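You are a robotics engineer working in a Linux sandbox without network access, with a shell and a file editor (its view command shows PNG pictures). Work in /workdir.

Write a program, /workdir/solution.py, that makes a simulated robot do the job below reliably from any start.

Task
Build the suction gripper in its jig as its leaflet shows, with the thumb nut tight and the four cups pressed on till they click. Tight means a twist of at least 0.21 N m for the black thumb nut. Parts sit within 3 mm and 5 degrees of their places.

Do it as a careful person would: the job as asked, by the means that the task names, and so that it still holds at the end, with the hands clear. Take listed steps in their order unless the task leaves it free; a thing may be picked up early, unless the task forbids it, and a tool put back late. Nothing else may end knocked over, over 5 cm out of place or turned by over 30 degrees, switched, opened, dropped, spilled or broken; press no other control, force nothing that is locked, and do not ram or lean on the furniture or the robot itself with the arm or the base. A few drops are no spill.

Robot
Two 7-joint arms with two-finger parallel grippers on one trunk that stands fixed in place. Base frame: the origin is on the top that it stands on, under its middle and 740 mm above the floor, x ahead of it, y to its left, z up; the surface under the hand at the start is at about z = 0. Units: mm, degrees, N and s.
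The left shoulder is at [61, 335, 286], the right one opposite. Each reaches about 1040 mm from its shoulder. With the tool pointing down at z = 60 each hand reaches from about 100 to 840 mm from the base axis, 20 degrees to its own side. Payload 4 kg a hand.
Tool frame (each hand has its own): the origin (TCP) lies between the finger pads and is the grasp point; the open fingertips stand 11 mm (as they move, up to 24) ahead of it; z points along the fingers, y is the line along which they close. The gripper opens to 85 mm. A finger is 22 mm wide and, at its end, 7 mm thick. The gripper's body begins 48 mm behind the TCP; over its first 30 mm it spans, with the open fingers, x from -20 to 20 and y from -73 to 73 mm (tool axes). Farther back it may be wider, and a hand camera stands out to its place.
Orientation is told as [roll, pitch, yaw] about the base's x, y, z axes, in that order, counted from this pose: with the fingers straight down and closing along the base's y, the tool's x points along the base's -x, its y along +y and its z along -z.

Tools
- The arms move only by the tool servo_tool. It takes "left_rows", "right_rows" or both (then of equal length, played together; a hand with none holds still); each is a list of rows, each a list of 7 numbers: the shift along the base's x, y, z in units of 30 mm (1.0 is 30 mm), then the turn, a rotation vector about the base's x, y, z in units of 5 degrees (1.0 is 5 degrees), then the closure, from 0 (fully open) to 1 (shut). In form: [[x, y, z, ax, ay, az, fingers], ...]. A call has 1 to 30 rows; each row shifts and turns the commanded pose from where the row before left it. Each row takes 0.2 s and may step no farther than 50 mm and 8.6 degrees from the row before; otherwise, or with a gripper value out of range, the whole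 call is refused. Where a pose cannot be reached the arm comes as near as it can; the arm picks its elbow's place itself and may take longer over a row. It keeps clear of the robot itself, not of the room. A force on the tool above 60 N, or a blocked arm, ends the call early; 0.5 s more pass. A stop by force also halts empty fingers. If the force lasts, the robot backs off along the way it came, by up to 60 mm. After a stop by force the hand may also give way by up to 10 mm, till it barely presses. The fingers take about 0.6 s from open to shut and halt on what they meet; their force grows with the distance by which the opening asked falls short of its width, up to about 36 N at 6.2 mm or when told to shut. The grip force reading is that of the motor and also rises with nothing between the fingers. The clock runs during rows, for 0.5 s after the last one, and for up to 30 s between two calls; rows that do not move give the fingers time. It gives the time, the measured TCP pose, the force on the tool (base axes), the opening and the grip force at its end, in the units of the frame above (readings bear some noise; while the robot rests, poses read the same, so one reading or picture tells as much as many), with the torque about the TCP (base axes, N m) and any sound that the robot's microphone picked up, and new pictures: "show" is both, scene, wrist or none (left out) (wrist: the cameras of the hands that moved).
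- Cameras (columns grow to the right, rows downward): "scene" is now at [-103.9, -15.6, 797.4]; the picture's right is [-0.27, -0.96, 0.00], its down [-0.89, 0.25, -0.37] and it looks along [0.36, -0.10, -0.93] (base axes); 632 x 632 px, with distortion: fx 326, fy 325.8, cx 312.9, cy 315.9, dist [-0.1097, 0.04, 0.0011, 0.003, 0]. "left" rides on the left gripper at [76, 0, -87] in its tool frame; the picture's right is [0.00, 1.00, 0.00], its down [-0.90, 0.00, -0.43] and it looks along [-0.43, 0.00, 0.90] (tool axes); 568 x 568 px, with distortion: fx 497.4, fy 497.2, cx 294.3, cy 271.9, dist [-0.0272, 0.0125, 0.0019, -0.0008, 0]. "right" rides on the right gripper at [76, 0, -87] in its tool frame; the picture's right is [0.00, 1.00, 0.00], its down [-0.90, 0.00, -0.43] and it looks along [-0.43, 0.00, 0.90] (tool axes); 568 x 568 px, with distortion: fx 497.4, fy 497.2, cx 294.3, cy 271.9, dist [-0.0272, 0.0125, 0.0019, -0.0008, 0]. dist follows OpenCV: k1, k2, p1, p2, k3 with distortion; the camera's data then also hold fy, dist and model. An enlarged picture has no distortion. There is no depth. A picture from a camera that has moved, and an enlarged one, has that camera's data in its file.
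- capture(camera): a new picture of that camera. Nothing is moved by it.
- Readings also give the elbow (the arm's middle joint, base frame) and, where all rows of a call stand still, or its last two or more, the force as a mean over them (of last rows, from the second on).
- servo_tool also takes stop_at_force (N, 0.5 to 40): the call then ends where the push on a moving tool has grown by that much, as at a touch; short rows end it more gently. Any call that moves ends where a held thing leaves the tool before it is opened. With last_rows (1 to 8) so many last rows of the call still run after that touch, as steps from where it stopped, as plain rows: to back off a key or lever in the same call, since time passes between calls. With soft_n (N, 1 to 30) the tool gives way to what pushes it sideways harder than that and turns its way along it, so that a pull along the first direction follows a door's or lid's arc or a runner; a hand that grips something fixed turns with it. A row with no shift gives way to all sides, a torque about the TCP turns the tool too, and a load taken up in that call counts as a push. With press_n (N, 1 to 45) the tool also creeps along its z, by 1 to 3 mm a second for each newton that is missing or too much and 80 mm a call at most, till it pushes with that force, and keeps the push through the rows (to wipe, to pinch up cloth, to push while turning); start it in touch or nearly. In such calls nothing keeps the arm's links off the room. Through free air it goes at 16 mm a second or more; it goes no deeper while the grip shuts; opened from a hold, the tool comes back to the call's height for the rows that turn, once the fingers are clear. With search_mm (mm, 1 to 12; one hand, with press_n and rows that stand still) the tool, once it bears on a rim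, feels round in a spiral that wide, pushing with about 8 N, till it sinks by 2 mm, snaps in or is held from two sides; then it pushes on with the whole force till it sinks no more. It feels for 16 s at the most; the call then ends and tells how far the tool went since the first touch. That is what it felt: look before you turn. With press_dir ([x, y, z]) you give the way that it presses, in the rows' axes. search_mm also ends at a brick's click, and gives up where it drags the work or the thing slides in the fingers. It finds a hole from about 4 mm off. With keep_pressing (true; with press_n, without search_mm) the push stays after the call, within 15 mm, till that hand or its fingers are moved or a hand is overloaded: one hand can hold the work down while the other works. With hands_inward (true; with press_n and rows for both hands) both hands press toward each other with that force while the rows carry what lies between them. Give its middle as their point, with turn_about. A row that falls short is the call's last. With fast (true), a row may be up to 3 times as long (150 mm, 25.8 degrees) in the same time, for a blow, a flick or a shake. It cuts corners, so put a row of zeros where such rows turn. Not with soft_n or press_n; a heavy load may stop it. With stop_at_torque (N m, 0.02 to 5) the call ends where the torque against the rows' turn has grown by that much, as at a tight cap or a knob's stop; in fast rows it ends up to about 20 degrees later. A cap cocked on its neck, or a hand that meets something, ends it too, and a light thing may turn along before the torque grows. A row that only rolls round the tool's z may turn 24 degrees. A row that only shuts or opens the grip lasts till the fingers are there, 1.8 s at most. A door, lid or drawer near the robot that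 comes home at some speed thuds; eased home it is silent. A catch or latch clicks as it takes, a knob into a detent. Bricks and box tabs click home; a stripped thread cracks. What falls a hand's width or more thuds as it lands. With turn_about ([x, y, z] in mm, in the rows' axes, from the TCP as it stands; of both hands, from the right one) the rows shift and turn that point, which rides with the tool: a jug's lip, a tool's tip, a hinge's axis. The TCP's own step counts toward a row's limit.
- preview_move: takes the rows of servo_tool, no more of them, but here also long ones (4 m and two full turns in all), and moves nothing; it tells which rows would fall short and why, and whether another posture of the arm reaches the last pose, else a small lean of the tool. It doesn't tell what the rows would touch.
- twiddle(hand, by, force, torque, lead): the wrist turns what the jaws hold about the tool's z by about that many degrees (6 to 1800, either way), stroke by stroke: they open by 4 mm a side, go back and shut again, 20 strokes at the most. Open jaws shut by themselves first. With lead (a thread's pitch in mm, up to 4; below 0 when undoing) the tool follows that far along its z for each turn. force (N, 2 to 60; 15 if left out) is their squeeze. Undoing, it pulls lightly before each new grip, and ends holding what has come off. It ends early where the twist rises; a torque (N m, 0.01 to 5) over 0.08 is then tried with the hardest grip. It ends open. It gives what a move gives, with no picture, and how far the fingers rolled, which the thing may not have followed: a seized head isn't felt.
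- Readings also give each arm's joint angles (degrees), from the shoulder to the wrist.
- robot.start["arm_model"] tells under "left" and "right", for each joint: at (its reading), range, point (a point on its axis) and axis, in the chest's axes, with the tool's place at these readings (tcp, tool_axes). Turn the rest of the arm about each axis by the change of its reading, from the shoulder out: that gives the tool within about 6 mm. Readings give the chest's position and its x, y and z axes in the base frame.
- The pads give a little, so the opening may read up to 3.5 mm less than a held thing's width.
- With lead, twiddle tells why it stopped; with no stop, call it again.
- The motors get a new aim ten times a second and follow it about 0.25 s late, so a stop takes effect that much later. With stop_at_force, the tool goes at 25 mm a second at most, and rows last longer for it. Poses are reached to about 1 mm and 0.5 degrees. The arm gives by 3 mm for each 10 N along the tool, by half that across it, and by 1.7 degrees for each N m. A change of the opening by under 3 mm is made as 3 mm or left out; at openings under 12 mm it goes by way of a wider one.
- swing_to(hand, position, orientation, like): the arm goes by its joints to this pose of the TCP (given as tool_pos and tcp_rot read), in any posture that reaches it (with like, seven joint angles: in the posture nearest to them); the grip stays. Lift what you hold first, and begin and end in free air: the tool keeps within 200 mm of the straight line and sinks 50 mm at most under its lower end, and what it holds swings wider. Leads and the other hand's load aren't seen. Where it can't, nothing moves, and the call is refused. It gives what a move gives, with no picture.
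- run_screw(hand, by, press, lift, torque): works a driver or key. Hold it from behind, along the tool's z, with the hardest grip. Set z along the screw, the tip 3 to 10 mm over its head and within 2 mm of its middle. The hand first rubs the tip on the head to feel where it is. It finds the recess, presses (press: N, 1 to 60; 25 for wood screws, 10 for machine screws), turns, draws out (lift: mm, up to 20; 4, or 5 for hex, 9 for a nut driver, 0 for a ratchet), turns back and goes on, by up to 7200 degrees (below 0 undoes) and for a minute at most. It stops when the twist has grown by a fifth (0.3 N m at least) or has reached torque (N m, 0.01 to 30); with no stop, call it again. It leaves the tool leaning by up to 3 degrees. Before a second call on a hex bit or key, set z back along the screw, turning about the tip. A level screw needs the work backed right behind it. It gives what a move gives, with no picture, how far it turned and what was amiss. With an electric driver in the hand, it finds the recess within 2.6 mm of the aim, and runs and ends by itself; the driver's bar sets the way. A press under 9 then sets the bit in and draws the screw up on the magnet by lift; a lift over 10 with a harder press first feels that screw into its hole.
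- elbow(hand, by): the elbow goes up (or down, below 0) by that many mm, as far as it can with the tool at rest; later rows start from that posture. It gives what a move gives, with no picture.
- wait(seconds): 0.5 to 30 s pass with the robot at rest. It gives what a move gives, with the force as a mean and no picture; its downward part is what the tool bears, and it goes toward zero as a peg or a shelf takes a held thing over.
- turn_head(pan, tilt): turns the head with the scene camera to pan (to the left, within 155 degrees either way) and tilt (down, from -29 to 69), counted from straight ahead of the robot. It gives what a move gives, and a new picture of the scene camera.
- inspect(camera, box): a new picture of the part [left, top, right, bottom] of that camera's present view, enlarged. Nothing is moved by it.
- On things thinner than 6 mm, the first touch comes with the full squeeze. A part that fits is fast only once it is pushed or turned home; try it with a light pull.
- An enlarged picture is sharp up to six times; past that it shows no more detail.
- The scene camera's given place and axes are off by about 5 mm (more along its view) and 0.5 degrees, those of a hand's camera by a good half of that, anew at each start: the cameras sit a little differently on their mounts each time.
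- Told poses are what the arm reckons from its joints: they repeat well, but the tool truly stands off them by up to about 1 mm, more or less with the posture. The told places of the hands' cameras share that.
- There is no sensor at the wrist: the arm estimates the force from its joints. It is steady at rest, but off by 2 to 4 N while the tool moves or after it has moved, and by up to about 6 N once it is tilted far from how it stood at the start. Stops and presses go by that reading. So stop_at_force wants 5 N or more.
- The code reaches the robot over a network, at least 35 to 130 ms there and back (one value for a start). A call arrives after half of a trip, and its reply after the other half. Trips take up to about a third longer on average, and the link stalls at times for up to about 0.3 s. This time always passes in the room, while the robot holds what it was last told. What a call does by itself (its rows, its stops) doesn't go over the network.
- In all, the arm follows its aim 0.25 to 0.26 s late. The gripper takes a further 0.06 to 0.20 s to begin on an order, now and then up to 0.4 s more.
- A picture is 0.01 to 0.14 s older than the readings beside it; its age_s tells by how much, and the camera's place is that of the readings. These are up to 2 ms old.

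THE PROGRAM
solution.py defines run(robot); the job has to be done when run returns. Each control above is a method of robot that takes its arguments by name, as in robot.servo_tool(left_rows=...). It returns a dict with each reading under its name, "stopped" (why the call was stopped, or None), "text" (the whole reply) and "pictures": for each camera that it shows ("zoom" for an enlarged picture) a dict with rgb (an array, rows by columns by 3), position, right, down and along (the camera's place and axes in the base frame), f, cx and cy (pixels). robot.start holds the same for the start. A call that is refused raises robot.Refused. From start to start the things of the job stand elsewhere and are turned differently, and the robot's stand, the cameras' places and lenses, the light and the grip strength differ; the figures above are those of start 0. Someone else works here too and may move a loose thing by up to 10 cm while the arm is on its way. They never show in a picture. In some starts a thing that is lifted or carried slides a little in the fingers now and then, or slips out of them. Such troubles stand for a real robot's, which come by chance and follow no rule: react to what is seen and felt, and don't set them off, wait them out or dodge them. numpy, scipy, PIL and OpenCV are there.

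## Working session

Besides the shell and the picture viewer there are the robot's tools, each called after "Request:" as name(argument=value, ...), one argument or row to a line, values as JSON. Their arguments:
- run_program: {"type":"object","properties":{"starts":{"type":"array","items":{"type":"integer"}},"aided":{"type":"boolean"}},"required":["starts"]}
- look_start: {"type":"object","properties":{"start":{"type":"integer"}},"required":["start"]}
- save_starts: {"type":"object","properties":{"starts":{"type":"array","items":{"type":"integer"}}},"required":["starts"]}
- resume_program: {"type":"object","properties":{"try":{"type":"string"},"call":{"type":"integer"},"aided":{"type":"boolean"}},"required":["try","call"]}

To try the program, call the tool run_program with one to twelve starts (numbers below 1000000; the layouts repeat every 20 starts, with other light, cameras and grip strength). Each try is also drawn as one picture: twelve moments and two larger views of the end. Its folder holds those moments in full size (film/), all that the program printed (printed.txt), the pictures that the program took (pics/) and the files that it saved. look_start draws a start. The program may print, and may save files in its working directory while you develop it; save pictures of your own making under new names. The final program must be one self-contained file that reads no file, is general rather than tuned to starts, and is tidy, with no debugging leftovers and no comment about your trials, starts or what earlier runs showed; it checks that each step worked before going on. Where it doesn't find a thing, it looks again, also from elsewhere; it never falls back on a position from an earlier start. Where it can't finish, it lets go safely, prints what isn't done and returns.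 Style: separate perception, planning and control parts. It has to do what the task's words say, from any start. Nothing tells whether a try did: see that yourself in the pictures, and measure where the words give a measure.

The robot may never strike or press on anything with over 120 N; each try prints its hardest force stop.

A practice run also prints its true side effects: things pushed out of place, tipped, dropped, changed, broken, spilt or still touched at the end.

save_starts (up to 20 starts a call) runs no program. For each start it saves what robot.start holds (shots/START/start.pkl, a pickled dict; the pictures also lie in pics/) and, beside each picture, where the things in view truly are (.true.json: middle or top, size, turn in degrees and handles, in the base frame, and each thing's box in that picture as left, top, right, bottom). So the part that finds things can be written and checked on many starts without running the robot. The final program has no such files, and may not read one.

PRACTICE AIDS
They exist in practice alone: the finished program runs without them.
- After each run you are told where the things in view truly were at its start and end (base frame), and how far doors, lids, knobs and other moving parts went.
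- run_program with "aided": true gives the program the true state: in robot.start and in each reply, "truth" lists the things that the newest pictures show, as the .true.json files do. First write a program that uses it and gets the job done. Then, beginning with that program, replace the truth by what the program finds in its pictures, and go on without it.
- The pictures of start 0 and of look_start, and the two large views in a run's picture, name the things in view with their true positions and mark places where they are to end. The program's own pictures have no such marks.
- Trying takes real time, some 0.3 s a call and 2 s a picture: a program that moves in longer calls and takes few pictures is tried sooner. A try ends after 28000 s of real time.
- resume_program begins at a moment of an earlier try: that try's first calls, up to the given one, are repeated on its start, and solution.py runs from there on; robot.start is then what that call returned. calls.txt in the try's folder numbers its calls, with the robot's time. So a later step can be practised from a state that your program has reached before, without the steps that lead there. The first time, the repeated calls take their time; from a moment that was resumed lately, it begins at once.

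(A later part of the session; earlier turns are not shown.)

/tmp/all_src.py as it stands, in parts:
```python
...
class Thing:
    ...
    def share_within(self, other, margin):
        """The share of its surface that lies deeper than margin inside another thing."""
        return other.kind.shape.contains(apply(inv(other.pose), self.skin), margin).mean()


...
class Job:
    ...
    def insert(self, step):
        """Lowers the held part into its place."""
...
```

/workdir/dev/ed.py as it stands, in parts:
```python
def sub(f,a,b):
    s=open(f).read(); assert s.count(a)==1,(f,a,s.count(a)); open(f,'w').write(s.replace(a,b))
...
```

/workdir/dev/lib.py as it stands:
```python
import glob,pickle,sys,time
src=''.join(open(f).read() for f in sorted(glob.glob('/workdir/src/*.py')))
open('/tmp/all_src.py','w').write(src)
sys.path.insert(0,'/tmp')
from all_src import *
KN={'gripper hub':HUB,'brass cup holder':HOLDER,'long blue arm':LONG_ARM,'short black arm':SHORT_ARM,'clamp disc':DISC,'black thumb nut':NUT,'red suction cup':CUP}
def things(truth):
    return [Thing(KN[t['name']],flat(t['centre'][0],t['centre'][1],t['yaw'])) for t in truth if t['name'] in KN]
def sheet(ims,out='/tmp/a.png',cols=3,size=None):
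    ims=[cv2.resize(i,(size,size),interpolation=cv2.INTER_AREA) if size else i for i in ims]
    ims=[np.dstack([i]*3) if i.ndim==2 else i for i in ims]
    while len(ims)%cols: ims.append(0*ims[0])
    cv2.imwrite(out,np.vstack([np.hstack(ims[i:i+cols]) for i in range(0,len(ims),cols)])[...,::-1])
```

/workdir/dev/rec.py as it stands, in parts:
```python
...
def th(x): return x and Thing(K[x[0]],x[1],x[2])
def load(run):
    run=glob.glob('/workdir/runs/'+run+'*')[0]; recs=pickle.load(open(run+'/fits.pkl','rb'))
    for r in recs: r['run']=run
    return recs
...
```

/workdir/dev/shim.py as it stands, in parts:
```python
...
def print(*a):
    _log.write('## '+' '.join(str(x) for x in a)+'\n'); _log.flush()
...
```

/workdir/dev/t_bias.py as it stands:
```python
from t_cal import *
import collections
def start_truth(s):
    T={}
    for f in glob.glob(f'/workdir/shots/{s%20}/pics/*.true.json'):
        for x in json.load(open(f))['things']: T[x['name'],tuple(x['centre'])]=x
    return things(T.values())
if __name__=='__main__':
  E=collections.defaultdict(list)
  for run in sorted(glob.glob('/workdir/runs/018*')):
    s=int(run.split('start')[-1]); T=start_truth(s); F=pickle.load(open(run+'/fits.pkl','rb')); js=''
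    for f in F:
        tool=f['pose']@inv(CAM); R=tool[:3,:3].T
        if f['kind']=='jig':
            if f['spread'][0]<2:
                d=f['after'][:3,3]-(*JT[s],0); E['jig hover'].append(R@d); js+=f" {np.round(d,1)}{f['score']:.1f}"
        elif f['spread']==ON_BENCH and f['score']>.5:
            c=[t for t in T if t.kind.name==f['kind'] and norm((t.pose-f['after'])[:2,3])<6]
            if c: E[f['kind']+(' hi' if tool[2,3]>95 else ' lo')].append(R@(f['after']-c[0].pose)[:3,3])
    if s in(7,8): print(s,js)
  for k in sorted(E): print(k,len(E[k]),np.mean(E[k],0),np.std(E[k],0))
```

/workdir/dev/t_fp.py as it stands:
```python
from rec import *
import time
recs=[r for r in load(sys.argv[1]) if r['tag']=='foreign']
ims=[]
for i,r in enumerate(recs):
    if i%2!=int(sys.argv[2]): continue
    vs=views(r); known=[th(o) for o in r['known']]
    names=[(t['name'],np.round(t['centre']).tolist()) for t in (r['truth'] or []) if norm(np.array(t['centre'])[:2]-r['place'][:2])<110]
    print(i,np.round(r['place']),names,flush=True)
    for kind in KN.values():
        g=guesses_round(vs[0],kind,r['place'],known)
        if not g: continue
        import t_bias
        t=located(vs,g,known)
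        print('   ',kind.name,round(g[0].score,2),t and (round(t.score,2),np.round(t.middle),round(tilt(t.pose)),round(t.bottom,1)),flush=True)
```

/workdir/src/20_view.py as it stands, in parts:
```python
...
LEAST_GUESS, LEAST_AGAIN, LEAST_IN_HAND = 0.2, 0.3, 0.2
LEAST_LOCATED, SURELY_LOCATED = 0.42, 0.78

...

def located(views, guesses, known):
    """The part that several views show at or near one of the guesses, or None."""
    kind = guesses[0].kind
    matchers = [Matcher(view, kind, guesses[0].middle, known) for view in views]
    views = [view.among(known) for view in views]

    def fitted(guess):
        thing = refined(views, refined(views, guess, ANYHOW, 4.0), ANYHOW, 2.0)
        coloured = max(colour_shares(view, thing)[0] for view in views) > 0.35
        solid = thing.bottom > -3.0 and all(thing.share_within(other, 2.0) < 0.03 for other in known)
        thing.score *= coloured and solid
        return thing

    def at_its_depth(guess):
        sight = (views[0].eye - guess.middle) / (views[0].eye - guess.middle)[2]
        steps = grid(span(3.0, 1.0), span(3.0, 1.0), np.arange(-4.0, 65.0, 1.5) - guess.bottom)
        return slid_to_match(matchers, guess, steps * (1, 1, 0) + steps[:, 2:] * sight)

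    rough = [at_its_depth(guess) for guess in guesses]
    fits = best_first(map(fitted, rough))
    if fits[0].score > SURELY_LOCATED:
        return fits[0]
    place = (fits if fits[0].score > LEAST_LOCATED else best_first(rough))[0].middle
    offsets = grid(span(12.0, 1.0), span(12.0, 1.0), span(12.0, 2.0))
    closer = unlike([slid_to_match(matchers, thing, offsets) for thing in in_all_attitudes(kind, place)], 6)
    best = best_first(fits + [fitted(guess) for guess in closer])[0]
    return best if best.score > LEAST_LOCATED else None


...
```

```bash
cd /workdir; sed -n 1,45p runs/025_start19/log.txt | cut -c1-220; grep -l MISSING runs/0[12]*/log.txt; python3 - <<'EOF'
import json,glob
for f in glob.glob('/workdir/shots/19/pics/*scene.true.json'):
    for t in json.load(open(f))['things']: print(t['name'],t['centre'])
EOF
```

```text
  1 t1 servo_t n3 d[0.0, 0.0, 0.0] l  p[525.0, 442.2, 325.1] r[0.0, 0.0, -0.1] F[-0.1, 0.1, -0.5] w85.1 j[49, 75, -20, 86, -149] e657
  2 t8 servo_t n30 d[-162.8, 115.2, 38.0] l  p[362.5, 556.1, 364.3] r[0.1, 0.0, 134.8] F[0.4, 0.3, -0.6] w85.1 j[16, 87, -2, 85, 85] e701
  3 t10 servo_t n8 d[-32.6, 23.0, 7.6] l  p[330.1, 579.0, 371.5] r[-0.2, 0.0, 90.1] F[0.7, -0.4, -0.2] w85.1 j[14, 87, -2, 86, 135] e703
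  4 t14 servo_t n16 d[-44.4, -542.5, 87.7] r  p[329.4, -580.3, 370.8] r[0.0, 0.0, -90.2] F[-0.1, 1.4, 0.2] w85.1 j[35, 88, -4, 86, 138] e702
  5 t16 swing_t r {'like': [0, 87, 0, 86, 133]} p[330.2, -580.1, 371.1] r[0.0, 0.1, -90.1] F[-1.0, 1.4, -0.3] w85.1 j[1, 87, 0, 86, 133] e703
  6 t18 turn_he 
  7 t18 inspect scene
  8 t18 inspect scene
  9 t24 servo_t n14 d[-18.7, -426.2, -181.2] l  p[311.2, 152.9, 190.1] r[-0.1, 0.1, 19.7] F[-0.1, 1.9, 0.8] w85.1 j[-27, 120, 6, 50, 118] e700
 10 t25 servo_t n3 d[0.0, 0.1, -0.0] l  p[311.4, 153.1, 190.3] r[-0.1, 0.1, 19.7] F[-0.1, 1.9, 0.7] w85.1 j[-27, 120, 6, 50, 119] e700
 11 t25 inspect left
 12 t28 servo_t n13 d[-0.0, 0.1, -75.1] l  p[311.5, 153.7, 116.3] r[0.3, -0.3, 99.9] F[0.4, 1.2, -0.5] w85.1 j[-9, 127, 5, 35, 40] e685
 13 t28 inspect left
 14 t31 servo_t n13 d[-0.0, -0.1, 74.7] l  p[311.4, 152.8, 191.1] r[0.1, 0.0, 179.7] F[-0.6, 1.2, -0.3] w85.1 j[6, 121, -1, 50, -33] e702
 15 t31 inspect left
 16 t34 servo_t n13 d[-0.0, 0.1, -75.2] l  p[311.5, 152.8, 116.0] r[0.0, 0.1, -99.9] F[-0.7, 1.5, 0.6] w85.1 j[22, 128, -12, 35, -102] e684
 17 t34 inspect left
## CAL [2.3, 0.3, 1.6] [-0.26, -0.01, -0.02] [319.9, 149.5] 89.99 0.82
 18 t37 servo_t n4 d[8.6, -3.7, 74.8] l  p[320.0, 149.6, 191.0] r[0.2, -0.2, -112.3] F[-0.9, 0.5, -0.6] w85.1 j[21, 120, -5, 50, -96] e700
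 19 t42 servo_t n23 d[10.0, 430.6, 180.7] l  p[330.3, 579.6, 371.2] r[0.3, 0.2, 90.1] F[-0.5, 0.2, -1.2] w85.1 j[89, 88, 26, 92, 105] e666
 20 t48 swing_t l {'like': [0, 87, 0, 86, 133]} p[329.6, 580.8, 371.3] r[0.0, -0.1, 90.1] F[-0.8, 0.0, 1.1] w85.1 j[6, 87, -1, 86, 134] e703
 21 t53 servo_t n21 d[-10.3, 729.6, -181.1] r  p[319.8, 150.0, 190.0] r[-0.1, -0.1, 6.7] F[0.1, 0.4, 0.7] w85.1 j[-43, 74, 30, 73, 104] e589
 22 t54 servo_t n3 d[0.0, -0.2, 0.0] r  p[320.0, 149.6, 190.0] r[-0.1, -0.1, 6.6] F[0.0, 0.5, 0.8] w85.1 j[-43, 74, 30, 73, 104] e590
 23 t54 inspect right
 24 t57 servo_t n13 d[-0.0, -0.0, -75.0] r  p[320.7, 149.3, 115.1] r[-0.1, 0.1, -73.6] F[-1.2, 2.3, 1.6] w85.1 j[-22, 80, 17, 58, 32] e588
 25 t57 inspect right
 26 t60 servo_t n13 d[-0.2, 0.1, 75.0] r  p[321.0, 149.6, 190.5] r[-0.1, 0.1, -153.1] F[1.1, -0.1, -1.2] w85.1 j[-2, 75, 2, 67, -36] e620
 27 t60 inspect right
 28 t63 servo_t n13 d[-0.2, -0.0, -75.1] r  p[320.1, 149.6, 115.5] r[0.2, 0.0, 126.6] F[0.1, 2.1, -0.2] w85.1 j[17, 81, -14, 58, -104] e593
 29 t63 inspect right
## CAL [0.4, -1.5, -0.4] [-0.09, -0.06, -0.02] [319.9, 149.5] 90.01 0.83
## SURVEY [(' cup', 242, -86, 0.87), (' cup', 389, 0, 0.82), (' cup', 471, 201, 0.8), (' cup', 421, -134, 0.8), ('lder', 187, 81, 0.73), ('lder', 200, -28, 0.7), ('lder', 292, 10, 0.69), ('lder', 203, -156, 0.62), (' arm
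 30 t76 servo_t n12 d[85.0, -370.1, 49.9] r  p[405.1, -221.0, 165.4] r[0.1, -0.1, 160.1] F[-0.7, 2.4, 0.0] w85.1 j[13, 115, -5, 48, -32] e686
 31 t76 inspect right
 32 t76 servo_t n1 d[0.0, 0.0, 0.0] r  p[405.1, -220.8, 165.3] r[0.1, -0.1, 160.1] F[-0.7, 2.4, 0.0] w85.1 j[13, 115, -5, 48, -32] e686
 33 t78 swing_t r {'like': [9, 111, 1, 52, -7]} p[407.7, -207.3, 188.4] r[3.1, 0.5, -166.4] F[1.5, 0.1, -0.9] w85.1 j[6, 111, 2, 52, -8] e689
 34 t80 swing_t r {'like': [4, 108, 7, 56, 17]} p[410.2, -195.0, 186.3] r[5.6, -5.5, -133.6] F[0.4, 0.3, 0.3] w85.1 j[2, 108, 8, 56, 16] e682
 35 t82 swing_t r {'like': [0, 103, 13, 61, 41]} p[411.6, -182.3, 159.6] r[-0.1, -14.8, -100.1] F[-0.4, 1.0, 1.2] w85.1 j[-3, 103, 14, 61, 40] e661
 36 t82 inspect right
 37 t83 servo_t n1 d[0.0, 0.0, 0.0] r  p[411.5, -182.4, 159.9] r[-0.1, -14.8, -100.2] F[-0.5, 1.0, 1.3] w85.1 j[-3, 103, 14, 61, 40] e661
 38 t85 swing_t r {'like': [-2, 113, 17, 51, 63]} p[398.3, -190.6, 184.5] r[3.3, -12.2, -73.3] F[-1.5, 2.8, -2.2] w85.1 j[-3, 113, 18, 52, 62] e689
 39 t87 swing_t r {'like': [-1, 122, 20, 42, 86]} p[383.8, -198.4, 184.5] r[4.0, -13.6, -46.9] F[-0.1, 1.8, -0.6] w85.1 j[-4, 122, 20, 42, 86] e699
 40 t89 swing_t r {'like': [0, 130, 22, 33, 109]} p[368.5, -207.3, 159.9] r[0.0, -15.0, -19.9] F[0.9, 0.9, 0.5] w85.1 j[-4, 130, 24, 33, 108] e700
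 41 t89 inspect right
 42 t90 servo_t n1 d[0.0, 0.0, 0.0] r  p[368.6, -207.3, 160.1] r[0.1, -15.0, -20.0] F[1.0, 1.0, 0.6] w85.1 j[-4, 130, 24, 33, 108] e700
runs/017_start3/log.txt
runs/018_start6/log.txt
runs/023_start19/log.txt
runs/024_start14/log.txt
runs/025_start19/log.txt
gripper hub [305.0, 309.0, 31.0]
brass cup holder [291.0, 10.0, 23.0]
brass cup holder [199.0, -28.0, 23.0]
brass cup holder [201.0, -156.0, 23.0]
brass cup holder [185.0, 81.0, 23.0]
long blue arm [340.0, 413.0, 7.0]
short black arm [457.0, 370.0, 7.0]
black thumb nut [462.0, 108.0, 7.0]
red suction cup [473.0, 202.0, 15.0]
red suction cup [390.0, 1.0, 15.0]
red suction cup [242.0, -85.0, 15.0]
red suction cup [422.0, -134.0, 15.0]
black top cover [405.0, -220.0, 9.0]
green light insert [305.0, -240.0, 16.0]
gripper leaflet [634.0, 150.0, 133.0]
orange lens [395.0, -320.0, 26.0]
```

```bash
cd /workdir; cat dev/ed.py; sed -i "s#open('/tmp/all_src.py','w').write(src)#import os\nif not os.path.exists('/tmp/all_src.py') or open('/tmp/all_src.py').read()!=src: open('/tmp/all_src.py','w').write(src)#" dev/lib.py; sleep 420; cat /tmp/fp0.txt
```

```text
def sub(f,a,b):
    s=open(f).read(); assert s.count(a)==1,(f,a,s.count(a)); open(f,'w').write(s.replace(a,b))
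def between(f,a,b,new):
    s=open(f).read(); assert s.count(a)==1,(f,a,s.count(a)); i=s.index(a); j=s.index(b,i+1) if b else len(s); open(f,'w').write(s[:i]+new+s[j:])
0 [ 405. -221.   15.] [('red suction cup', [422.0, -134.0, 15.0]), ('black top cover', [405.0, -220.0, 9.0]), ('green light insert', [305.0, -240.0, 16.0]), ('orange lens', [395.0, -320.0, 26.0])]
    hub 0.34 None
    cup holder 0.51 None
    long blue arm 0.56 None
    short black arm 0.56 None
    clamp disc 0.54 None
    thumb nut 0.62 None
    suction cup 0.55 None
2 [ 395. -321.   15.] [('orange lens', [395.0, -320.0, 26.0]), ('black top cover', [405.0, -220.0, 9.0])]
    hub 0.41 None
    cup holder 0.95 None
    long blue arm 0.25 None
    short black arm 0.34 None
    clamp disc 0.58 None
    thumb nut 0.71 (np.float64(0.47), array([ 396., -326.,   44.]), 26, np.float64(32.9))
    suction cup 0.62 None
4 [ 445. -411.   15.] [('orange lens', [395.0, -320.0, 26.0]), ('red light insert', [445.0, -410.0, 16.0])]
    hub 0.52 None
    cup holder 0.84 None
```

```bash
cd /workdir; python3 - <<'EOF'
import sys; sys.path.insert(0,'dev')
from ed import *
f='src/20_view.py'
sub(f,"LEAST_LOCATED, SURELY_LOCATED = 0.42, 0.78","LEAST_LOCATED, SURELY_LOCATED = 0.48, 0.78")
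sub(f,'''        solid = thing.bottom > -3.0 and all(thing.share_within(other, 2.0) < 0.03 for other in known)
        thing.score *= coloured and solid
''','''        thing.score *= coloured and can_lie(thing, known)
''')
sub(f,'''def located(views, guesses, known):''','''def can_lie(thing, known):
    """Whether a thing rests on the bench or on something known, and goes through neither."""
    overlaps = [max(thing.share_within(other, 2.0), other.share_within(thing, 2.0)) for other in known]
    is_borne = thing.bottom < 4.0 or any(thing.share_within(other, -4.0) > 0 for other in known)
    return is_borne and thing.bottom > -3.0 and max(overlaps) < 0.03


def located(views, guesses, known):''')
EOF
cat > dev/t_lie.py <<'EOF'
from rec import *
for run in sorted(glob.glob('/workdir/runs/02[1-4]*')):
    try: recs=load(run.split('/')[-1])
    except Exception as e: print(run,e); continue
    for r in recs:
        if r['tag']=='located' and r['out']:
            t=th(r['out']); k=[th(o) for o in r['known']]
            if not can_lie(t,k) or t.bottom>3: print(run[-12:],r['n'],t.kind.name,round(t.score,2),round(t.bottom,1),can_lie(t,k))
EOF
cd dev; python3 t_lie.py; cat /tmp/fp0.txt | tail -14
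```

```text
/023_start12 298 cup holder 0.53 11.3 True
/023_start12 317 long blue arm 0.65 12.5 True
/023_start12 743 suction cup 0.67 9.8 True
/023_start13 502 long blue arm 0.68 13.0 True
/023_start13 551 long blue arm 0.81 10.4 True
    clamp disc 0.54 None
    thumb nut 0.62 None
    suction cup 0.55 None
2 [ 395. -321.   15.] [('orange lens', [395.0, -320.0, 26.0]), ('black top cover', [405.0, -220.0, 9.0])]
    hub 0.41 None
    cup holder 0.95 None
    long blue arm 0.25 None
    short black arm 0.34 None
    clamp disc 0.58 None
    thumb nut 0.71 (np.float64(0.47), array([ 396., -326.,   44.]), 26, np.float64(32.9))
    suction cup 0.62 None
4 [ 445. -411.   15.] [('orange lens', [395.0, -320.0, 26.0]), ('red light insert', [445.0, -410.0, 16.0])]
    hub 0.52 None
    cup holder 0.84 None
```

```bash
cd /workdir; pkill -f t_fp.py; ./build.sh; cat build.sh
```

```text
2207 solution.py
#!/bin/sh
cd /workdir; cat src/*.py > solution.py; [ "$1" = final ] || cat dev/shim.py $1 >> solution.py; python3 -c "import solution" && wc -l solution.py; rm -rf __pycache__
```

Request:
run_program(
  starts=[34,35,20,21,22,23],
)

```text
start 34: the program ran to its end; ended at 1229 s after 526 calls; force stops 0; side effects: none; picture: runs/026_start34/film.png
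truly, at the start (base frame, mm): gripper hub middle [407.0, 39.0, 31.0], turned -4.0 degrees; brass cup holder middle [401.0, -267.0, 23.0], turned -178.0 degrees; brass cup holder middle [152.0, -163.0, 23.0], turned 88.0 degrees; brass cup holder middle [57.0, -78.0, 23.0], turned 64.0 degrees; brass cup holder middle [408.0, -88.0, 23.0], turned 127.0 degrees; long blue arm middle [329.0, 173.0, 7.0], turned 25.0 degrees; short black arm middle [246.0, -277.0, 7.0], turned -71.0 degrees; clamp disc middle [206.0, 189.0, 5.0], turned -100.0 degrees; black thumb nut middle [436.0, -178.0, 7.0], turned 126.0 degrees; red suction cup middle [450.0, -348.0, 15.0], turned -122.0 degrees; red suction cup middle [186.0, -408.0, 15.0], turned 129.0 degrees; red suction cup middle [203.0, -468.0, 15.0], turned -159.0 degrees; red suction cup middle [258.0, -385.0, 15.0], turned 94.0 degrees; gripper leaflet middle [584.0, -100.0, 133.0], turned -90.0 degrees; black top cover middle [355.0, -470.0, 9.0], turned -180.0 degrees; orange lens middle [345.0, -570.0, 26.0], turned -180.0 degrees
truly, at the end (base frame, mm): gripper hub middle [270.0, -100.0, 41.0], turned -90.0 degrees; brass cup holder middle [320.0, -100.0, 33.0], turned -163.0 degrees; brass cup holder middle [270.0, -166.0, 33.0], turned 103.0 degrees; brass cup holder middle [270.0, -34.0, 33.0], turned 67.0 degrees; brass cup holder middle [220.0, -100.0, 33.0], turned 142.0 degrees; long blue arm middle [270.0, -101.0, 39.0], turned 90.0 degrees; short black arm middle [270.0, -100.0, 39.0], turned 0.0 degrees; clamp disc middle [270.0, -100.0, 50.0], turned -136.0 degrees; black thumb nut middle [270.0, -100.0, 62.0], turned 127.0 degrees; red suction cup middle [270.0, -166.0, 62.0], turned -77.0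 degrees; red suction cup middle [270.0, -34.0, 62.0], turned 145.0 degrees; red suction cup middle [320.0, -100.0, 62.0], turned -111.0 degrees; red suction cup middle [220.0, -100.0, 62.0], turned 109.0 degrees; orange lens middle [345.0, -570.0, 26.0], turned -180.0 degrees; black terminal base middle [235.0, -580.0, 21.0], turned -180.0 degrees; red light insert middle [395.0, -660.0, 16.0], turned -180.0 degrees

start 35: the program ran to its end; ended at 747 s after 318 calls; force stops 0; side effects: none; picture: runs/026_start35/film.png
truly, at the start (base frame, mm): gripper hub middle [216.0, 169.0, 31.0], turned -21.0 degrees; brass cup holder middle [160.0, -98.0, 23.0], turned 29.0 degrees; brass cup holder middle [199.0, 37.0, 23.0], turned 45.0 degrees; brass cup holder middle [354.0, -183.0, 23.0], turned 41.0 degrees; brass cup holder middle [446.0, -123.0, 23.0], turned -1.0 degrees; long blue arm middle [439.0, 228.0, 7.0], turned -4.0 degrees; short black arm middle [360.0, 58.0, 7.0], turned 3.0 degrees; clamp disc middle [195.0, 260.0, 5.0], turned 133.0 degrees; black thumb nut middle [97.0, -238.0, 7.0], turned -32.0 degrees; red suction cup middle [237.0, -164.0, 15.0], turned 75.0 degrees; red suction cup middle [331.0, 150.0, 15.0], turned 54.0 degrees; red suction cup middle [241.0, -402.0, 15.0], turned -118.0 degrees; red suction cup middle [446.0, -191.0, 15.0], turned -99.0 degrees; gripper leaflet middle [599.0, -115.0, 133.0], turned -84.0 degrees; black top cover middle [405.0, -420.0, 9.0], turned 180.0 degrees; green light insert middle [305.0, -440.0, 16.0], turned 180.0 degrees
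truly, at the end (base frame, mm): gripper hub middle [320.0, -50.0, 41.0], turned -90.0 degrees; brass cup holder middle [320.0, 16.0, 33.0], turned 59.0 degrees; brass cup holder middle [320.0, -116.0, 33.0], turned 44.0 degrees; brass cup holder middle [370.0, -50.0, 33.0], turned 14.0 degrees; long blue arm middle [320.0, -50.0, 39.0], turned -90.0 degrees; short black arm middle [320.0, -50.0, 39.0], turned 180.0 degrees; clamp disc middle [320.0, -50.0, 50.0], turned 103.0 degrees; black thumb nut middle [320.0, -50.0, 62.0], turned -151.0 degrees; red suction cup middle [320.0, 16.0, 62.0], turned 90.0 degrees; red suction cup middle [270.0, -50.0, 62.0], turned 69.0 degrees; red suction cup middle [320.0, -116.0, 62.0], turned -133.0 degrees; red suction cup middle [370.0, -50.0, 62.0], turned -54.0 degrees; orange lens middle [395.0, -520.0, 26.0], turned 180.0 degrees; black terminal base middle [285.0, -530.0, 21.0], turned 180.0 degrees; red light insert middle [445.0, -610.0, 16.0], turned 180.0 degrees; green light insert middle [305.0, -440.0, 16.0], turned 180.0 degrees

start 20: the program ran to its end; ended at 901 s after 375 calls; force stops 0; side effects: none; picture: runs/026_start20/film.png
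truly, at the start (base frame, mm): gripper hub middle [468.0, -165.0, 31.0], turned -107.0 degrees; brass cup holder middle [256.0, 26.0, 23.0], turned -175.0 degrees; brass cup holder middle [354.0, -268.0, 23.0], turned -106.0 degrees; brass cup holder middle [489.0, -51.0, 23.0], turned -120.0 degrees; brass cup holder middle [288.0, -236.0, 23.0], turned 142.0 degrees; long blue arm middle [395.0, 145.0, 7.0], turned -51.0 degrees; short black arm middle [452.0, 29.0, 7.0], turned 169.0 degrees; clamp disc middle [248.0, 118.0, 5.0], turned -147.0 degrees; black thumb nut middle [236.0, -346.0, 7.0], turned 35.0 degrees; red suction cup middle [209.0, -77.0, 15.0], turned -112.0 degrees; red suction cup middle [436.0, -251.0, 15.0], turned 61.0 degrees; red suction cup middle [371.0, -410.0, 15.0], turned 11.0 degrees; red suction cup middle [184.0, -181.0, 15.0], turned 141.0 degrees; black top cover middle [405.0, -470.0, 9.0], turned 180.0 degrees; orange lens middle [395.0, -570.0, 26.0], turned 180.0 degrees; gripper leaflet middle [634.0, -100.0, 133.0], turned -90.0 degrees
truly, at the end (base frame, mm): gripper hub middle [320.0, -100.0, 41.0], turned -90.0 degrees; brass cup holder middle [320.0, -34.0, 33.0], turned 169.0 degrees; brass cup holder middle [370.0, -100.0, 33.0], turned -81.0 degrees; long blue arm middle [319.0, -100.0, 39.0], turned -90.0 degrees; short black arm middle [320.0, -101.0, 39.0], turned -179.0 degrees; clamp disc middle [320.0, -100.0, 50.0], turned -177.0 degrees; black thumb nut middle [320.0, -100.0, 62.0], turned 21.0 degrees; red suction cup middle [320.0, -166.0, 62.0], turned -174.0 degrees; red suction cup middle [270.0, -100.0, 62.0], turned 60.0 degrees; red suction cup middle [370.0, -100.0, 62.0], turned 57.0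 degrees; red suction cup middle [320.0, -34.0, 62.0], turned 141.0 degrees; orange lens middle [395.0, -570.0, 26.0], turned 180.0 degrees; black terminal base middle [285.0, -580.0, 21.0], turned 180.0 degrees; green light insert middle [305.0, -490.0, 16.0], turned 180.0 degrees; red light insert middle [445.0, -660.0, 16.0], turned 180.0 degrees; black top cover middle [405.0, -470.0, 9.0], turned 180.0 degrees

start 21: the program ran to its end; ended at 720 s after 305 calls; force stops 0; side effects: none; picture: runs/026_start21/film.png
truly, at the start (base frame, mm): gripper hub middle [172.0, -62.0, 31.0], turned -74.0 degrees; brass cup holder middle [297.0, -347.0, 23.0], turned 97.0 degrees; brass cup holder middle [455.0, -175.0, 23.0], turned 65.0 degrees; brass cup holder middle [201.0, -249.0, 23.0], turned -74.0 degrees; brass cup holder middle [436.0, -66.0, 23.0], turned 15.0 degrees; long blue arm middle [342.0, 216.0, 7.0], turned 137.0 degrees; short black arm middle [219.0, 91.0, 7.0], turned 158.0 degrees; clamp disc middle [478.0, 77.0, 5.0], turned -48.0 degrees; black thumb nut middle [109.0, -82.0, 7.0], turned 80.0 degrees; red suction cup middle [365.0, 117.0, 15.0], turned -162.0 degrees; red suction cup middle [279.0, -229.0, 15.0], turned -141.0 degrees; red suction cup middle [377.0, -315.0, 15.0], turned -161.0 degrees; red suction cup middle [366.0, -184.0, 15.0], turned 59.0 degrees; black top cover middle [405.0, -420.0, 9.0], turned 180.0 degrees; gripper leaflet middle [634.0, -50.0, 133.0], turned -90.0 degrees; green light insert middle [305.0, -440.0, 16.0], turned 180.0 degrees
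truly, at the end (base frame, mm): gripper hub middle [320.0, -50.0, 41.0], turned -90.0 degrees; brass cup holder middle [370.0, -50.0, 33.0], turned 171.0 degrees; brass cup holder middle [320.0, 16.0, 33.0], turned -44.0 degrees; brass cup holder middle [320.0, -117.0, 33.0], turned 0.0 degrees; long blue arm middle [320.0, -50.0, 39.0], turned 90.0 degrees; short black arm middle [320.0, -50.0, 39.0], turned -180.0 degrees; clamp disc middle [320.0, -51.0, 50.0], turned -47.0 degrees; black thumb nut middle [320.0, -50.0, 62.0], turned 76.0 degrees; red suction cup middle [370.0, -50.0, 62.0], turned 152.0 degrees; red suction cup middle [320.0, -117.0, 62.0], turned -140.0 degrees; red suction cup middle [270.0, -50.0, 62.0], turned -146.0 degrees; red suction cup middle [320.0, 16.0, 62.0], turned 44.0 degrees; orange lens middle [395.0, -520.0, 26.0], turned 180.0 degrees; black terminal base middle [285.0, -530.0, 21.0], turned 180.0 degrees; red light insert middle [445.0, -610.0, 16.0], turned 180.0 degrees; green light insert middle [305.0, -440.0, 16.0], turned 180.0 degrees

start 22: the program ran to its end; ended at 759 s after 322 calls; force stops 0; side effects: none; picture: runs/026_start22/film.png
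truly, at the start (base frame, mm): gripper hub middle [129.0, 142.0, 31.0], turned -147.0 degrees; brass cup holder middle [424.0, -10.0, 23.0], turned -91.0 degrees; brass cup holder middle [192.0, -298.0, 23.0], turned 119.0 degrees; brass cup holder middle [330.0, -187.0, 23.0], turned -159.0 degrees; brass cup holder middle [314.0, -344.0, 23.0], turned -66.0 degrees; long blue arm middle [127.0, -111.0, 7.0], turned -172.0 degrees; short black arm middle [359.0, 180.0, 7.0], turned 114.0 degrees; clamp disc middle [253.0, 162.0, 5.0], turned -165.0 degrees; black thumb nut middle [371.0, -280.0, 7.0], turned -171.0 degrees; red suction cup middle [436.0, -141.0, 15.0], turned 86.0 degrees; red suction cup middle [364.0, 85.0, 15.0], turned 9.0 degrees; red suction cup middle [102.0, -238.0, 15.0], turned 13.0 degrees; red suction cup middle [266.0, -220.0, 15.0], turned 108.0 degrees; black top cover middle [405.0, -420.0, 9.0], turned 180.0 degrees; gripper leaflet middle [634.0, -50.0, 133.0], turned -90.0 degrees; green light insert middle [305.0, -440.0, 16.0], turned 180.0 degrees
truly, at the end (base frame, mm): gripper hub middle [320.0, -50.0, 41.0], turned -90.0 degrees; brass cup holder middle [270.0, -50.0, 33.0], turned -107.0 degrees; brass cup holder middle [320.0, 16.0, 33.0], turned 149.0 degrees; brass cup holder middle [320.0, -117.0, 33.0], turned -158.0 degrees; brass cup holder middle [370.0, -51.0, 33.0], turned 10.0 degrees; long blue arm middle [320.0, -51.0, 39.0], turned 90.0 degrees; short black arm middle [319.0, -50.0, 39.0], turned -180.0 degrees; clamp disc middle [321.0, -50.0, 50.0], turned 179.0 degrees; black thumb nut middle [320.0, -50.0, 62.0], turned -162.0 degrees; red suction cup middle [370.0, -51.0, 62.0], turned 117.0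 degrees; red suction cup middle [270.0, -50.0, 62.0], turned -81.0 degrees; red suction cup middle [320.0, 16.0, 62.0], turned -120.0 degrees; red suction cup middle [320.0, -117.0, 62.0], turned 108.0 degrees; orange lens middle [395.0, -520.0, 26.0], turned 180.0 degrees; black terminal base middle [285.0, -530.0, 21.0], turned 180.0 degrees; red light insert middle [445.0, -610.0, 16.0], turned 180.0 degrees

start 23: the program ran to its end; ended at 942 s after 382 calls; force stops 0; side effects: none; picture: runs/026_start23/film.png
truly, at the start (base frame, mm): gripper hub middle [239.0, 101.0, 31.0], turned -98.0 degrees; brass cup holder middle [140.0, -70.0, 23.0], turned 18.0 degrees; brass cup holder middle [189.0, -131.0, 23.0], turned 138.0 degrees; brass cup holder middle [458.0, -98.0, 23.0], turned -5.0 degrees; brass cup holder middle [290.0, -165.0, 23.0], turned -112.0 degrees; long blue arm middle [283.0, 309.0, 7.0], turned 20.0 degrees; short black arm middle [342.0, 162.0, 7.0], turned -155.0 degrees; clamp disc middle [207.0, 215.0, 5.0], turned -138.0 degrees; black thumb nut middle [280.0, -248.0, 7.0], turned 104.0 degrees; red suction cup middle [441.0, -50.0, 15.0], turned 174.0 degrees; red suction cup middle [118.0, -238.0, 15.0], turned 157.0 degrees; red suction cup middle [388.0, 69.0, 15.0], turned 33.0 degrees; red suction cup middle [425.0, -347.0, 15.0], turned 68.0 degrees; gripper leaflet middle [634.0, -50.0, 133.0], turned -90.0 degrees; black top cover middle [405.0, -420.0, 9.0], turned 180.0 degrees; green light insert middle [305.0, -440.0, 16.0], turned 180.0 degrees
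truly, at the end (base frame, mm): gripper hub middle [320.0, -50.0, 41.0], turned -90.0 degrees; brass cup holder middle [320.0, -116.0, 33.0], turned 34.0 degrees; brass cup holder middle [320.0, 16.0, 33.0], turned 152.0 degrees; brass cup holder middle [370.0, -50.0, 33.0], turned 14.0 degrees; long blue arm middle [320.0, -50.0, 39.0], turned -90.0 degrees; short black arm middle [321.0, -50.0, 39.0], turned -180.0 degrees; clamp disc middle [321.0, -50.0, 50.0], turned -168.0 degrees; black thumb nut middle [320.0, -50.0, 62.0], turned 87.0 degrees; red suction cup middle [320.0, -116.0, 62.0], turned 130.0 degrees; red suction cup middle [320.0, 16.0, 62.0], turned -173.0 degrees; red suction cup middle [270.0, -50.0, 62.0], turned -42.0 degrees; red suction cup middle [370.0, -50.0, 62.0], turned 68.0 degrees; orange lens middle [395.0, -520.0, 26.0], turned 180.0 degrees; black terminal base middle [285.0, -530.0, 21.0], turned 180.0 degrees; red light insert middle [445.0, -610.0, 16.0], turned 180.0 degrees; green light insert middle [305.0, -440.0, 16.0], turned 180.0 degrees
```

```bash
cd /workdir; python3 dev/ev.py 026 | cut -c1-220; cat dev/ev.py
```

```text
===== 026_start20
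156 sarm: the part has slipped out of the left hand
187 LOC sarm s0.79 [450.3,29.1,6.8] t0
199 sarm: the part has slipped out of the right hand
222 LOC sarm s0.79 [378.7,29.9,6.7] t0
375 cpu 96
===== 026_start21
305 cpu 46
===== 026_start22
322 cpu 45
===== 026_start23
147 AGAIN larm GONE
147 larm: the larm isn't where it was
178 LOC larm s0.79 [226.5,392.6,7.8] t1
178 TAKE larm [227,393,7] t0 left c91 p30 > t0 p30
382 cpu 79
===== 026_start34
30 MISSING
38 hub: the part has slipped out of the right hand
60 LOC hub s0.67 [403.8,35.8,29.9] t1
60 MISSING
335 LOC cup NONE TNone
351 LOC cup NONE TNone
368 LOC cup NONE TNone
388 LOC cup NONE TNone
405 LOC cup NONE TNone
420 LOC cup NONE TNone
432 LOC cup NONE TNone
452 LOC cup NONE TNone
473 LOC cup NONE TNone
492 LOC cup s0.80 [203.2,-468.3,15.6] t0
526 cpu 202
===== 026_start35
318 cpu 44
# events only: ev.py RUN
import sys,re,glob
for run in sorted(glob.glob('/workdir/runs/'+sys.argv[1]+'*'),key=lambda r:(r.split('start')[0],int(r.split('start')[-1]))):
    print('=====',run.split('/')[-1]); n=0; out=[]
    for l in open(run+'/log.txt'):
        l=l.rstrip(); m=re.match(r' *(\d+) t',l)
        if m:
            n=int(m[1]); s=re.search(r'STOP=(.*?) \| (.*?)$',l)
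            if s and ('above' in s[1] or 'blocked' in s[1] or 'out of reach' in l): out.append(f'{n} STOP {s[1][:60]} {s[2][:60]}')
            if 'heard' in l and 'snap' not in l and 'thud' not in l: out.append(f'{n} '+l[l.index('heard'):][:50])
            continue
        l=l[3:] if l.startswith('##') else l
        for a,b in ((', ',','),('cup holder','holder'),('suction cup','cup'),('short black arm','sarm'),('long blue arm','larm'),('thumb ',''),('clamp ',''),('.0,',','),('.0]',']'),('TRUE ','T'),('tilt ','t'),('pitch ','p'),('open 18.0 ',''),('touch ','c')): l=l.replace(a,b)
        v=[float(x) for x in re.findall(r'-?\d+\.?\d*',l)]; w=l.split()[0] if l.split() else ''
        if w=='TAKE':
            if ' TO ' in l or ' t0 ' not in l or 'open' in l or abs(v[-1])>20: out.append(f'{n} '+re.sub(r'TO \[.*?\]','>',l))
        elif w=='GUESS':
            g=re.search(r'\[\((.*?)\)',l); last='' 
            if not g: out.append(f'{n} noguess '+l[6:l.index(']')+1]+' '+l[l.index(' T'):l.index(' cpu')])
            else: last=l[l.rindex(' T'):l.index(' cpu')]
        elif w=='LOCATED': out.append(f'{n} '+re.sub(r' cpu.*| bottom \S+','',l).replace('LOCATED','LOC')+(last if 'NONE' in l else ''))
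        elif w=='SURVEY':
            if 'MISSING' in l: out.append(f'{n} MISSING')
        elif w in('CAL','LINED','PLACE','AGAIN','HELD','GAP','SEARCH','DOUBT'):
            if w=='CAL' and v[-1]<.62 or w=='DOUBT' and v[0]>1 or w=='AGAIN' and ('GONE' in l or v[0]<.5 or len(v)>4 and max(map(abs,v[4:7]))>3) or w=='HELD' and (v[0]<.36 or max(map(abs,v[1:7]))>3 or len(v)>8 and max(map(abs,v[8:11]))>3.6) or w=='SEARCH' and v[-1]>1.8: out.append(f'{n} {l}')
        elif 'on purpose' not in l: out.append(f'{n} {l}')
    print('\n'.join(x[:170] for x in out))
```

View /workdir/runs/026_start34/film.png

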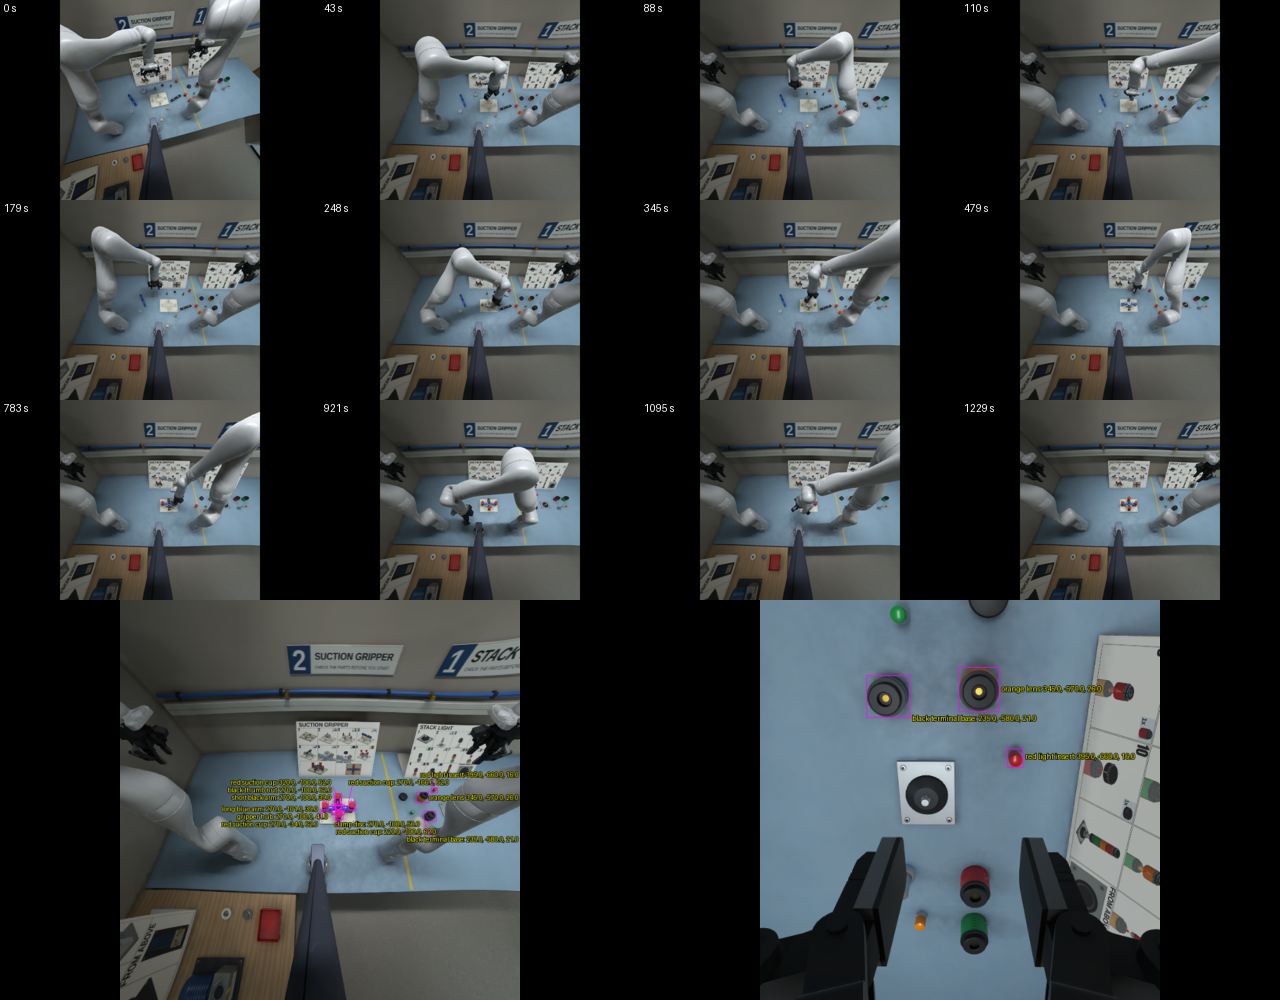

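```bash
cd /workdir; for r in runs/026* runs/024* runs/023*; do echo -n "$r: "; grep twiddle $r/log.txt | sed -E 's/.* p\[[^,]*, [^,]*, ([0-9.]+)\].*STOP=(.*) \|.*rolled: ?(-?[0-9.]+).*/z\1 r\3/' | tr '\n' ';' | cut -c1-200; echo; done; grep twiddle runs/026_start21/log.txt | cut -c1-520; grep -B1 -A3 snap runs/026_start21/log.txt | cut -c1-330 | head -8
```

```text
runs/026_start20: z88.8 r920.0;z88.2 r900.0;z87.7 r322.0;z87.7 r2.0;

runs/026_start21: z87.1 r930.0;z85.6 r900.0;z84.5 r322.0;z84.4 r3.0;

runs/026_start22: z87.0 r950.0;z86.5 r900.0;z86.5 r322.0;z86.7 r2.0;

runs/026_start23: z88.6 r930.0;z86.8 r900.0;z86.2 r361.0;z86.5 r2.0;

runs/026_start34: z86.6 r990.0;z82.9 r900.0;z81.6 r296.0;z81.5 r2.0;

runs/026_start35: z86.9 r960.0;z84.0 r900.0;z84.1 r318.0;z84.1 r2.0;

runs/024_start14: z87.3 r990.0;z84.2 r900.0;z83.2 r296.0;z83.1 r2.0;

runs/024_start15: 
runs/024_start16: z83.4 r920.0;z81.9 r900.0;z80.6 r327.0;z80.1 r2.0;

runs/024_start17: z86.2 r940.0;z82.8 r900.0;z82.7 r322.0;z82.7 r27.0;z82.7 r27.0;z82.8 r11.0;

runs/024_start18: z87.9 r920.0;z85.0 r900.0;z84.5 r361.0;z84.3 r2.0;

runs/023_start12: z86.2 r920.0;z84.9 r900.0;z83.4 r331.0;z83.0 r2.0;

runs/023_start13: z88.6 r940.0;z86.9 r900.0;z87.8 r322.0;z88.0 r2.0;

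runs/023_start19: z88.2 r910.0;z87.3 r900.0;z87.0 r373.0;z87.0 r2.0;

221 t456 twiddle l {'by': 1800, 'lead': 1.25, 'torque': 0.33} p[319.4, -50.6, 87.1] r[0.3, -0.3, -90.1] F[-1.0, -0.2, -1.2] w41.2 j[-62, 100, 54, 61, 169] e543 T[-0.05, 0.02, 0.08] STOP=None | fingers rolled: 930.0 / strokes: 6
222 t529 twiddle l {'by': 1800, 'lead': 1.25, 'torque': 0.33} p[319.4, -50.5, 85.6] r[0.1, -0.3, -89.8] F[-0.4, 0.2, -1.2] w41.2 j[-63, 100, 55, 62, 168] e536 T[-0.07, 0.1, -0.03] STOP=None | fingers rolled: 900.0 / strokes: 6
223 t568 twiddle l {'by': 1800, 'lead': 1.25, 'torque': 0.33} p[319.8, -50.2, 84.5] r[-0.9, -0.5, -24.9] F[0.6, 0.4, -1.4] w41.2 j[-49, 101, 44, 52, 112] e578 T[-0.19, 0.18, 0.0] STOP=the twist at the wrist rose to the torque asked for | fingers rolled: 322.0 / strokes: 4 / stopped: the twist at the wrist rose to the torque asked for
224 t580 twiddle l {'by': 1800, 'lead': 1.25, 'torque': 0.33} p[319.7, -50.3, 84.4] r[-0.8, -0.4, -30.7] F[0.9, 0.3, -0.7] w41.2 j[-51, 101, 45, 53, 117] e575 T[-0.09, 0.09, 0.04] STOP=the twist at the wrist rose to the torque asked for | fingers rolled: 3.0 / strokes: 2 / stopped: the twist at the wrist rose to the torque asked for
## GAP 0.9
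241 t609 servo_t n15 d[0.0, 0.0, -20.5] l {'stop_at_force': 25.0} p[320.1, 15.1, 75.2] r[-0.2, 0.9, 104.9] F[1.0, -0.9, -0.7] w31.3 j[-17, 112, 16, 35, 10] e637 T[-0.04, -0.01, 0.11] STOP=stopped in row 11 (left hand): the force on the tool changed by as much as was asked; the commanded pose now lies on the row's line, as far al
## GAP -0.6
242 t611 servo_t n3 d[0.0, 0.0, 0.0] l  p[319.6, 15.5, 74.8] r[0.1, 0.3, 104.9] F[0.6, -0.2, -1.9] w42.3 j[-17, 112, 16, 36, 10] e636
243 t613 servo_t n7 d[0.0, 0.0, 69.6] l  p[319.6, 15.4, 144.4] r[0.1, 0.3, 104.9] F[-0.6, 1.2, -1.1] w42.3 j[-21, 108, 12, 48, 13] e663
--
## GAP 0.7
259 t637 servo_t n15 d[0.0, 0.0, -20.5] l {'stop_at_force': 25.0} p[320.1, -117.8, 75.5] r[-0.2, 0.2, 105.0] F[0.2, 3.0, -0.7] w31.3 j[-17, 89, 16, 49, 2] e590 T[-0.2, 0.02, 0.05] STOP=stopped in row 11 (left hand): the force on the tool changed by as much as was asked; the commanded pose now lies on the row's line, as far along
```

```bash
cd /workdir; cat > solution.py <<'EOF'
def run(robot):
    def go(az,c=1.0,n=1):
        r=robot.servo_tool(left_rows=[[0,0,0,0,0,az/5,c]]*n+[[0,0,0,0,0,0,c]]*2)
        return r
    r=go(0,1.0,3); out=[(r['left_tcp_rot'][2],r['left_torque'][2])]
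    for a in [-1]*5+[1]*20:
        r=go(a); out.append((r['left_tcp_rot'][2],r['left_torque'][2]))
    print(out, r['left_grip_width'], r['left_grip_force'])
EOF
```

```text
(no output)
```

Request:
resume_program(
  try="026_start21",
  call=224,
)

```text
start 21: the program ran to its end; ended at 611 s after 26 calls; force stops 0; side effects: grip thumb nut is still touched; picture: runs/027_start21/film.png
truly, at the start (base frame, mm): gripper hub middle [172.0, -62.0, 31.0], turned -74.0 degrees; brass cup holder middle [297.0, -347.0, 23.0], turned 97.0 degrees; brass cup holder middle [455.0, -175.0, 23.0], turned 65.0 degrees; brass cup holder middle [201.0, -249.0, 23.0], turned -74.0 degrees; brass cup holder middle [436.0, -66.0, 23.0], turned 15.0 degrees; long blue arm middle [342.0, 216.0, 7.0], turned 137.0 degrees; short black arm middle [219.0, 91.0, 7.0], turned 158.0 degrees; clamp disc middle [478.0, 77.0, 5.0], turned -48.0 degrees; black thumb nut middle [109.0, -82.0, 7.0], turned 80.0 degrees; red suction cup middle [365.0, 117.0, 15.0], turned -162.0 degrees; red suction cup middle [279.0, -229.0, 15.0], turned -141.0 degrees; red suction cup middle [377.0, -315.0, 15.0], turned -161.0 degrees; red suction cup middle [366.0, -184.0, 15.0], turned 59.0 degrees; black top cover middle [405.0, -420.0, 9.0], turned 180.0 degrees; gripper leaflet middle [634.0, -50.0, 133.0], turned -90.0 degrees; green light insert middle [305.0, -440.0, 16.0], turned 180.0 degrees
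truly, at the end (base frame, mm): gripper hub middle [320.0, -50.0, 41.0], turned -89.0 degrees; brass cup holder middle [270.0, -50.0, 33.0], turned 80.0 degrees; brass cup holder middle [320.0, 16.0, 33.0], turned -44.0 degrees; brass cup holder middle [320.0, -116.0, 33.0], turned 0.0 degrees; long blue arm middle [320.0, -50.0, 39.0], turned 91.0 degrees; short black arm middle [320.0, -50.0, 39.0], turned -179.0 degrees; clamp disc middle [320.0, -51.0, 50.0], turned -46.0 degrees; black thumb nut middle [320.0, -50.0, 62.0], turned 87.0 degrees; red suction cup middle [365.0, 117.0, 15.0], turned -162.0 degrees; red suction cup middle [279.0, -229.0, 15.0], turned -141.0 degrees; red suction cup middle [377.0, -315.0, 15.0], turned -161.0 degrees; red suction cup middle [366.0, -184.0, 15.0], turned 59.0 degrees; gripper leaflet middle [634.0, -50.0, 133.0], turned -90.0 degrees; orange lens middle [395.0, -520.0, 26.0], turned 180.0 degrees; black terminal base middle [285.0, -530.0, 21.0], turned 180.0 degrees; red light insert middle [445.0, -610.0, 16.0], turned 180.0 degrees
[(-30.7, 0.06), (-31.7, 0.1), (-32.4, 0.23), (-32.8, 0.56), (-33.7, 0.58), (-34.8, 0.58), (-34.8, 0.12), (-33.9, -0.01), (-32.8, -0.04), (-32.0, -0.05), (-30.8, -0.09), (-30.1, -0.11), (-29.0, -0.13), (-28.2, -0.15), (-27.3, -0.15), (-26.1, -0.16), (-25.1, -0.21), (-24.4, -0.2), (-23.4, -0.17), (-22.4, -0.15), (-21.3, -0.2), (-20.0, -0.15), (-19.2, -0.17), (-18.0, -0.14), (-17.1, -0.14), (-16.1, -0.13)] 27.3 41.0
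```

```bash
cd /workdir; cat > solution.py <<'EOF'
def run(robot):
    def go(az,c=1.0,n=1,show='wrist'):
        r=robot.servo_tool(left_rows=[[0,0,0,0,0,az/5,c]]*n+[[0,0,0,0,0,0,c]]*2,show=show)
        T={t['name']:t for t in r.get('truth',[])}
        y=lambda n:T[n]['yaw'] if n in T else None
        return (r['left_tcp_rot'][2],r['left_torque'][2],y('black thumb nut'),y('short black arm'))+((r['heard'],) if r.get('heard') else ())
    c=1-41.2/85
    print('free',[go(a,c)[:2] for a in (2,2,2,-2,-2,-2)])
    print('shut',go(0,1.0,3))
    print('undo',*[go(a) for a in [2]*10+[5]*12])
    print('tighten',*[go(a) for a in [-5]*10+[-2]*22])
    print('undo',*[go(a) for a in [2]*12])
EOF
```

```text
(no output)
```

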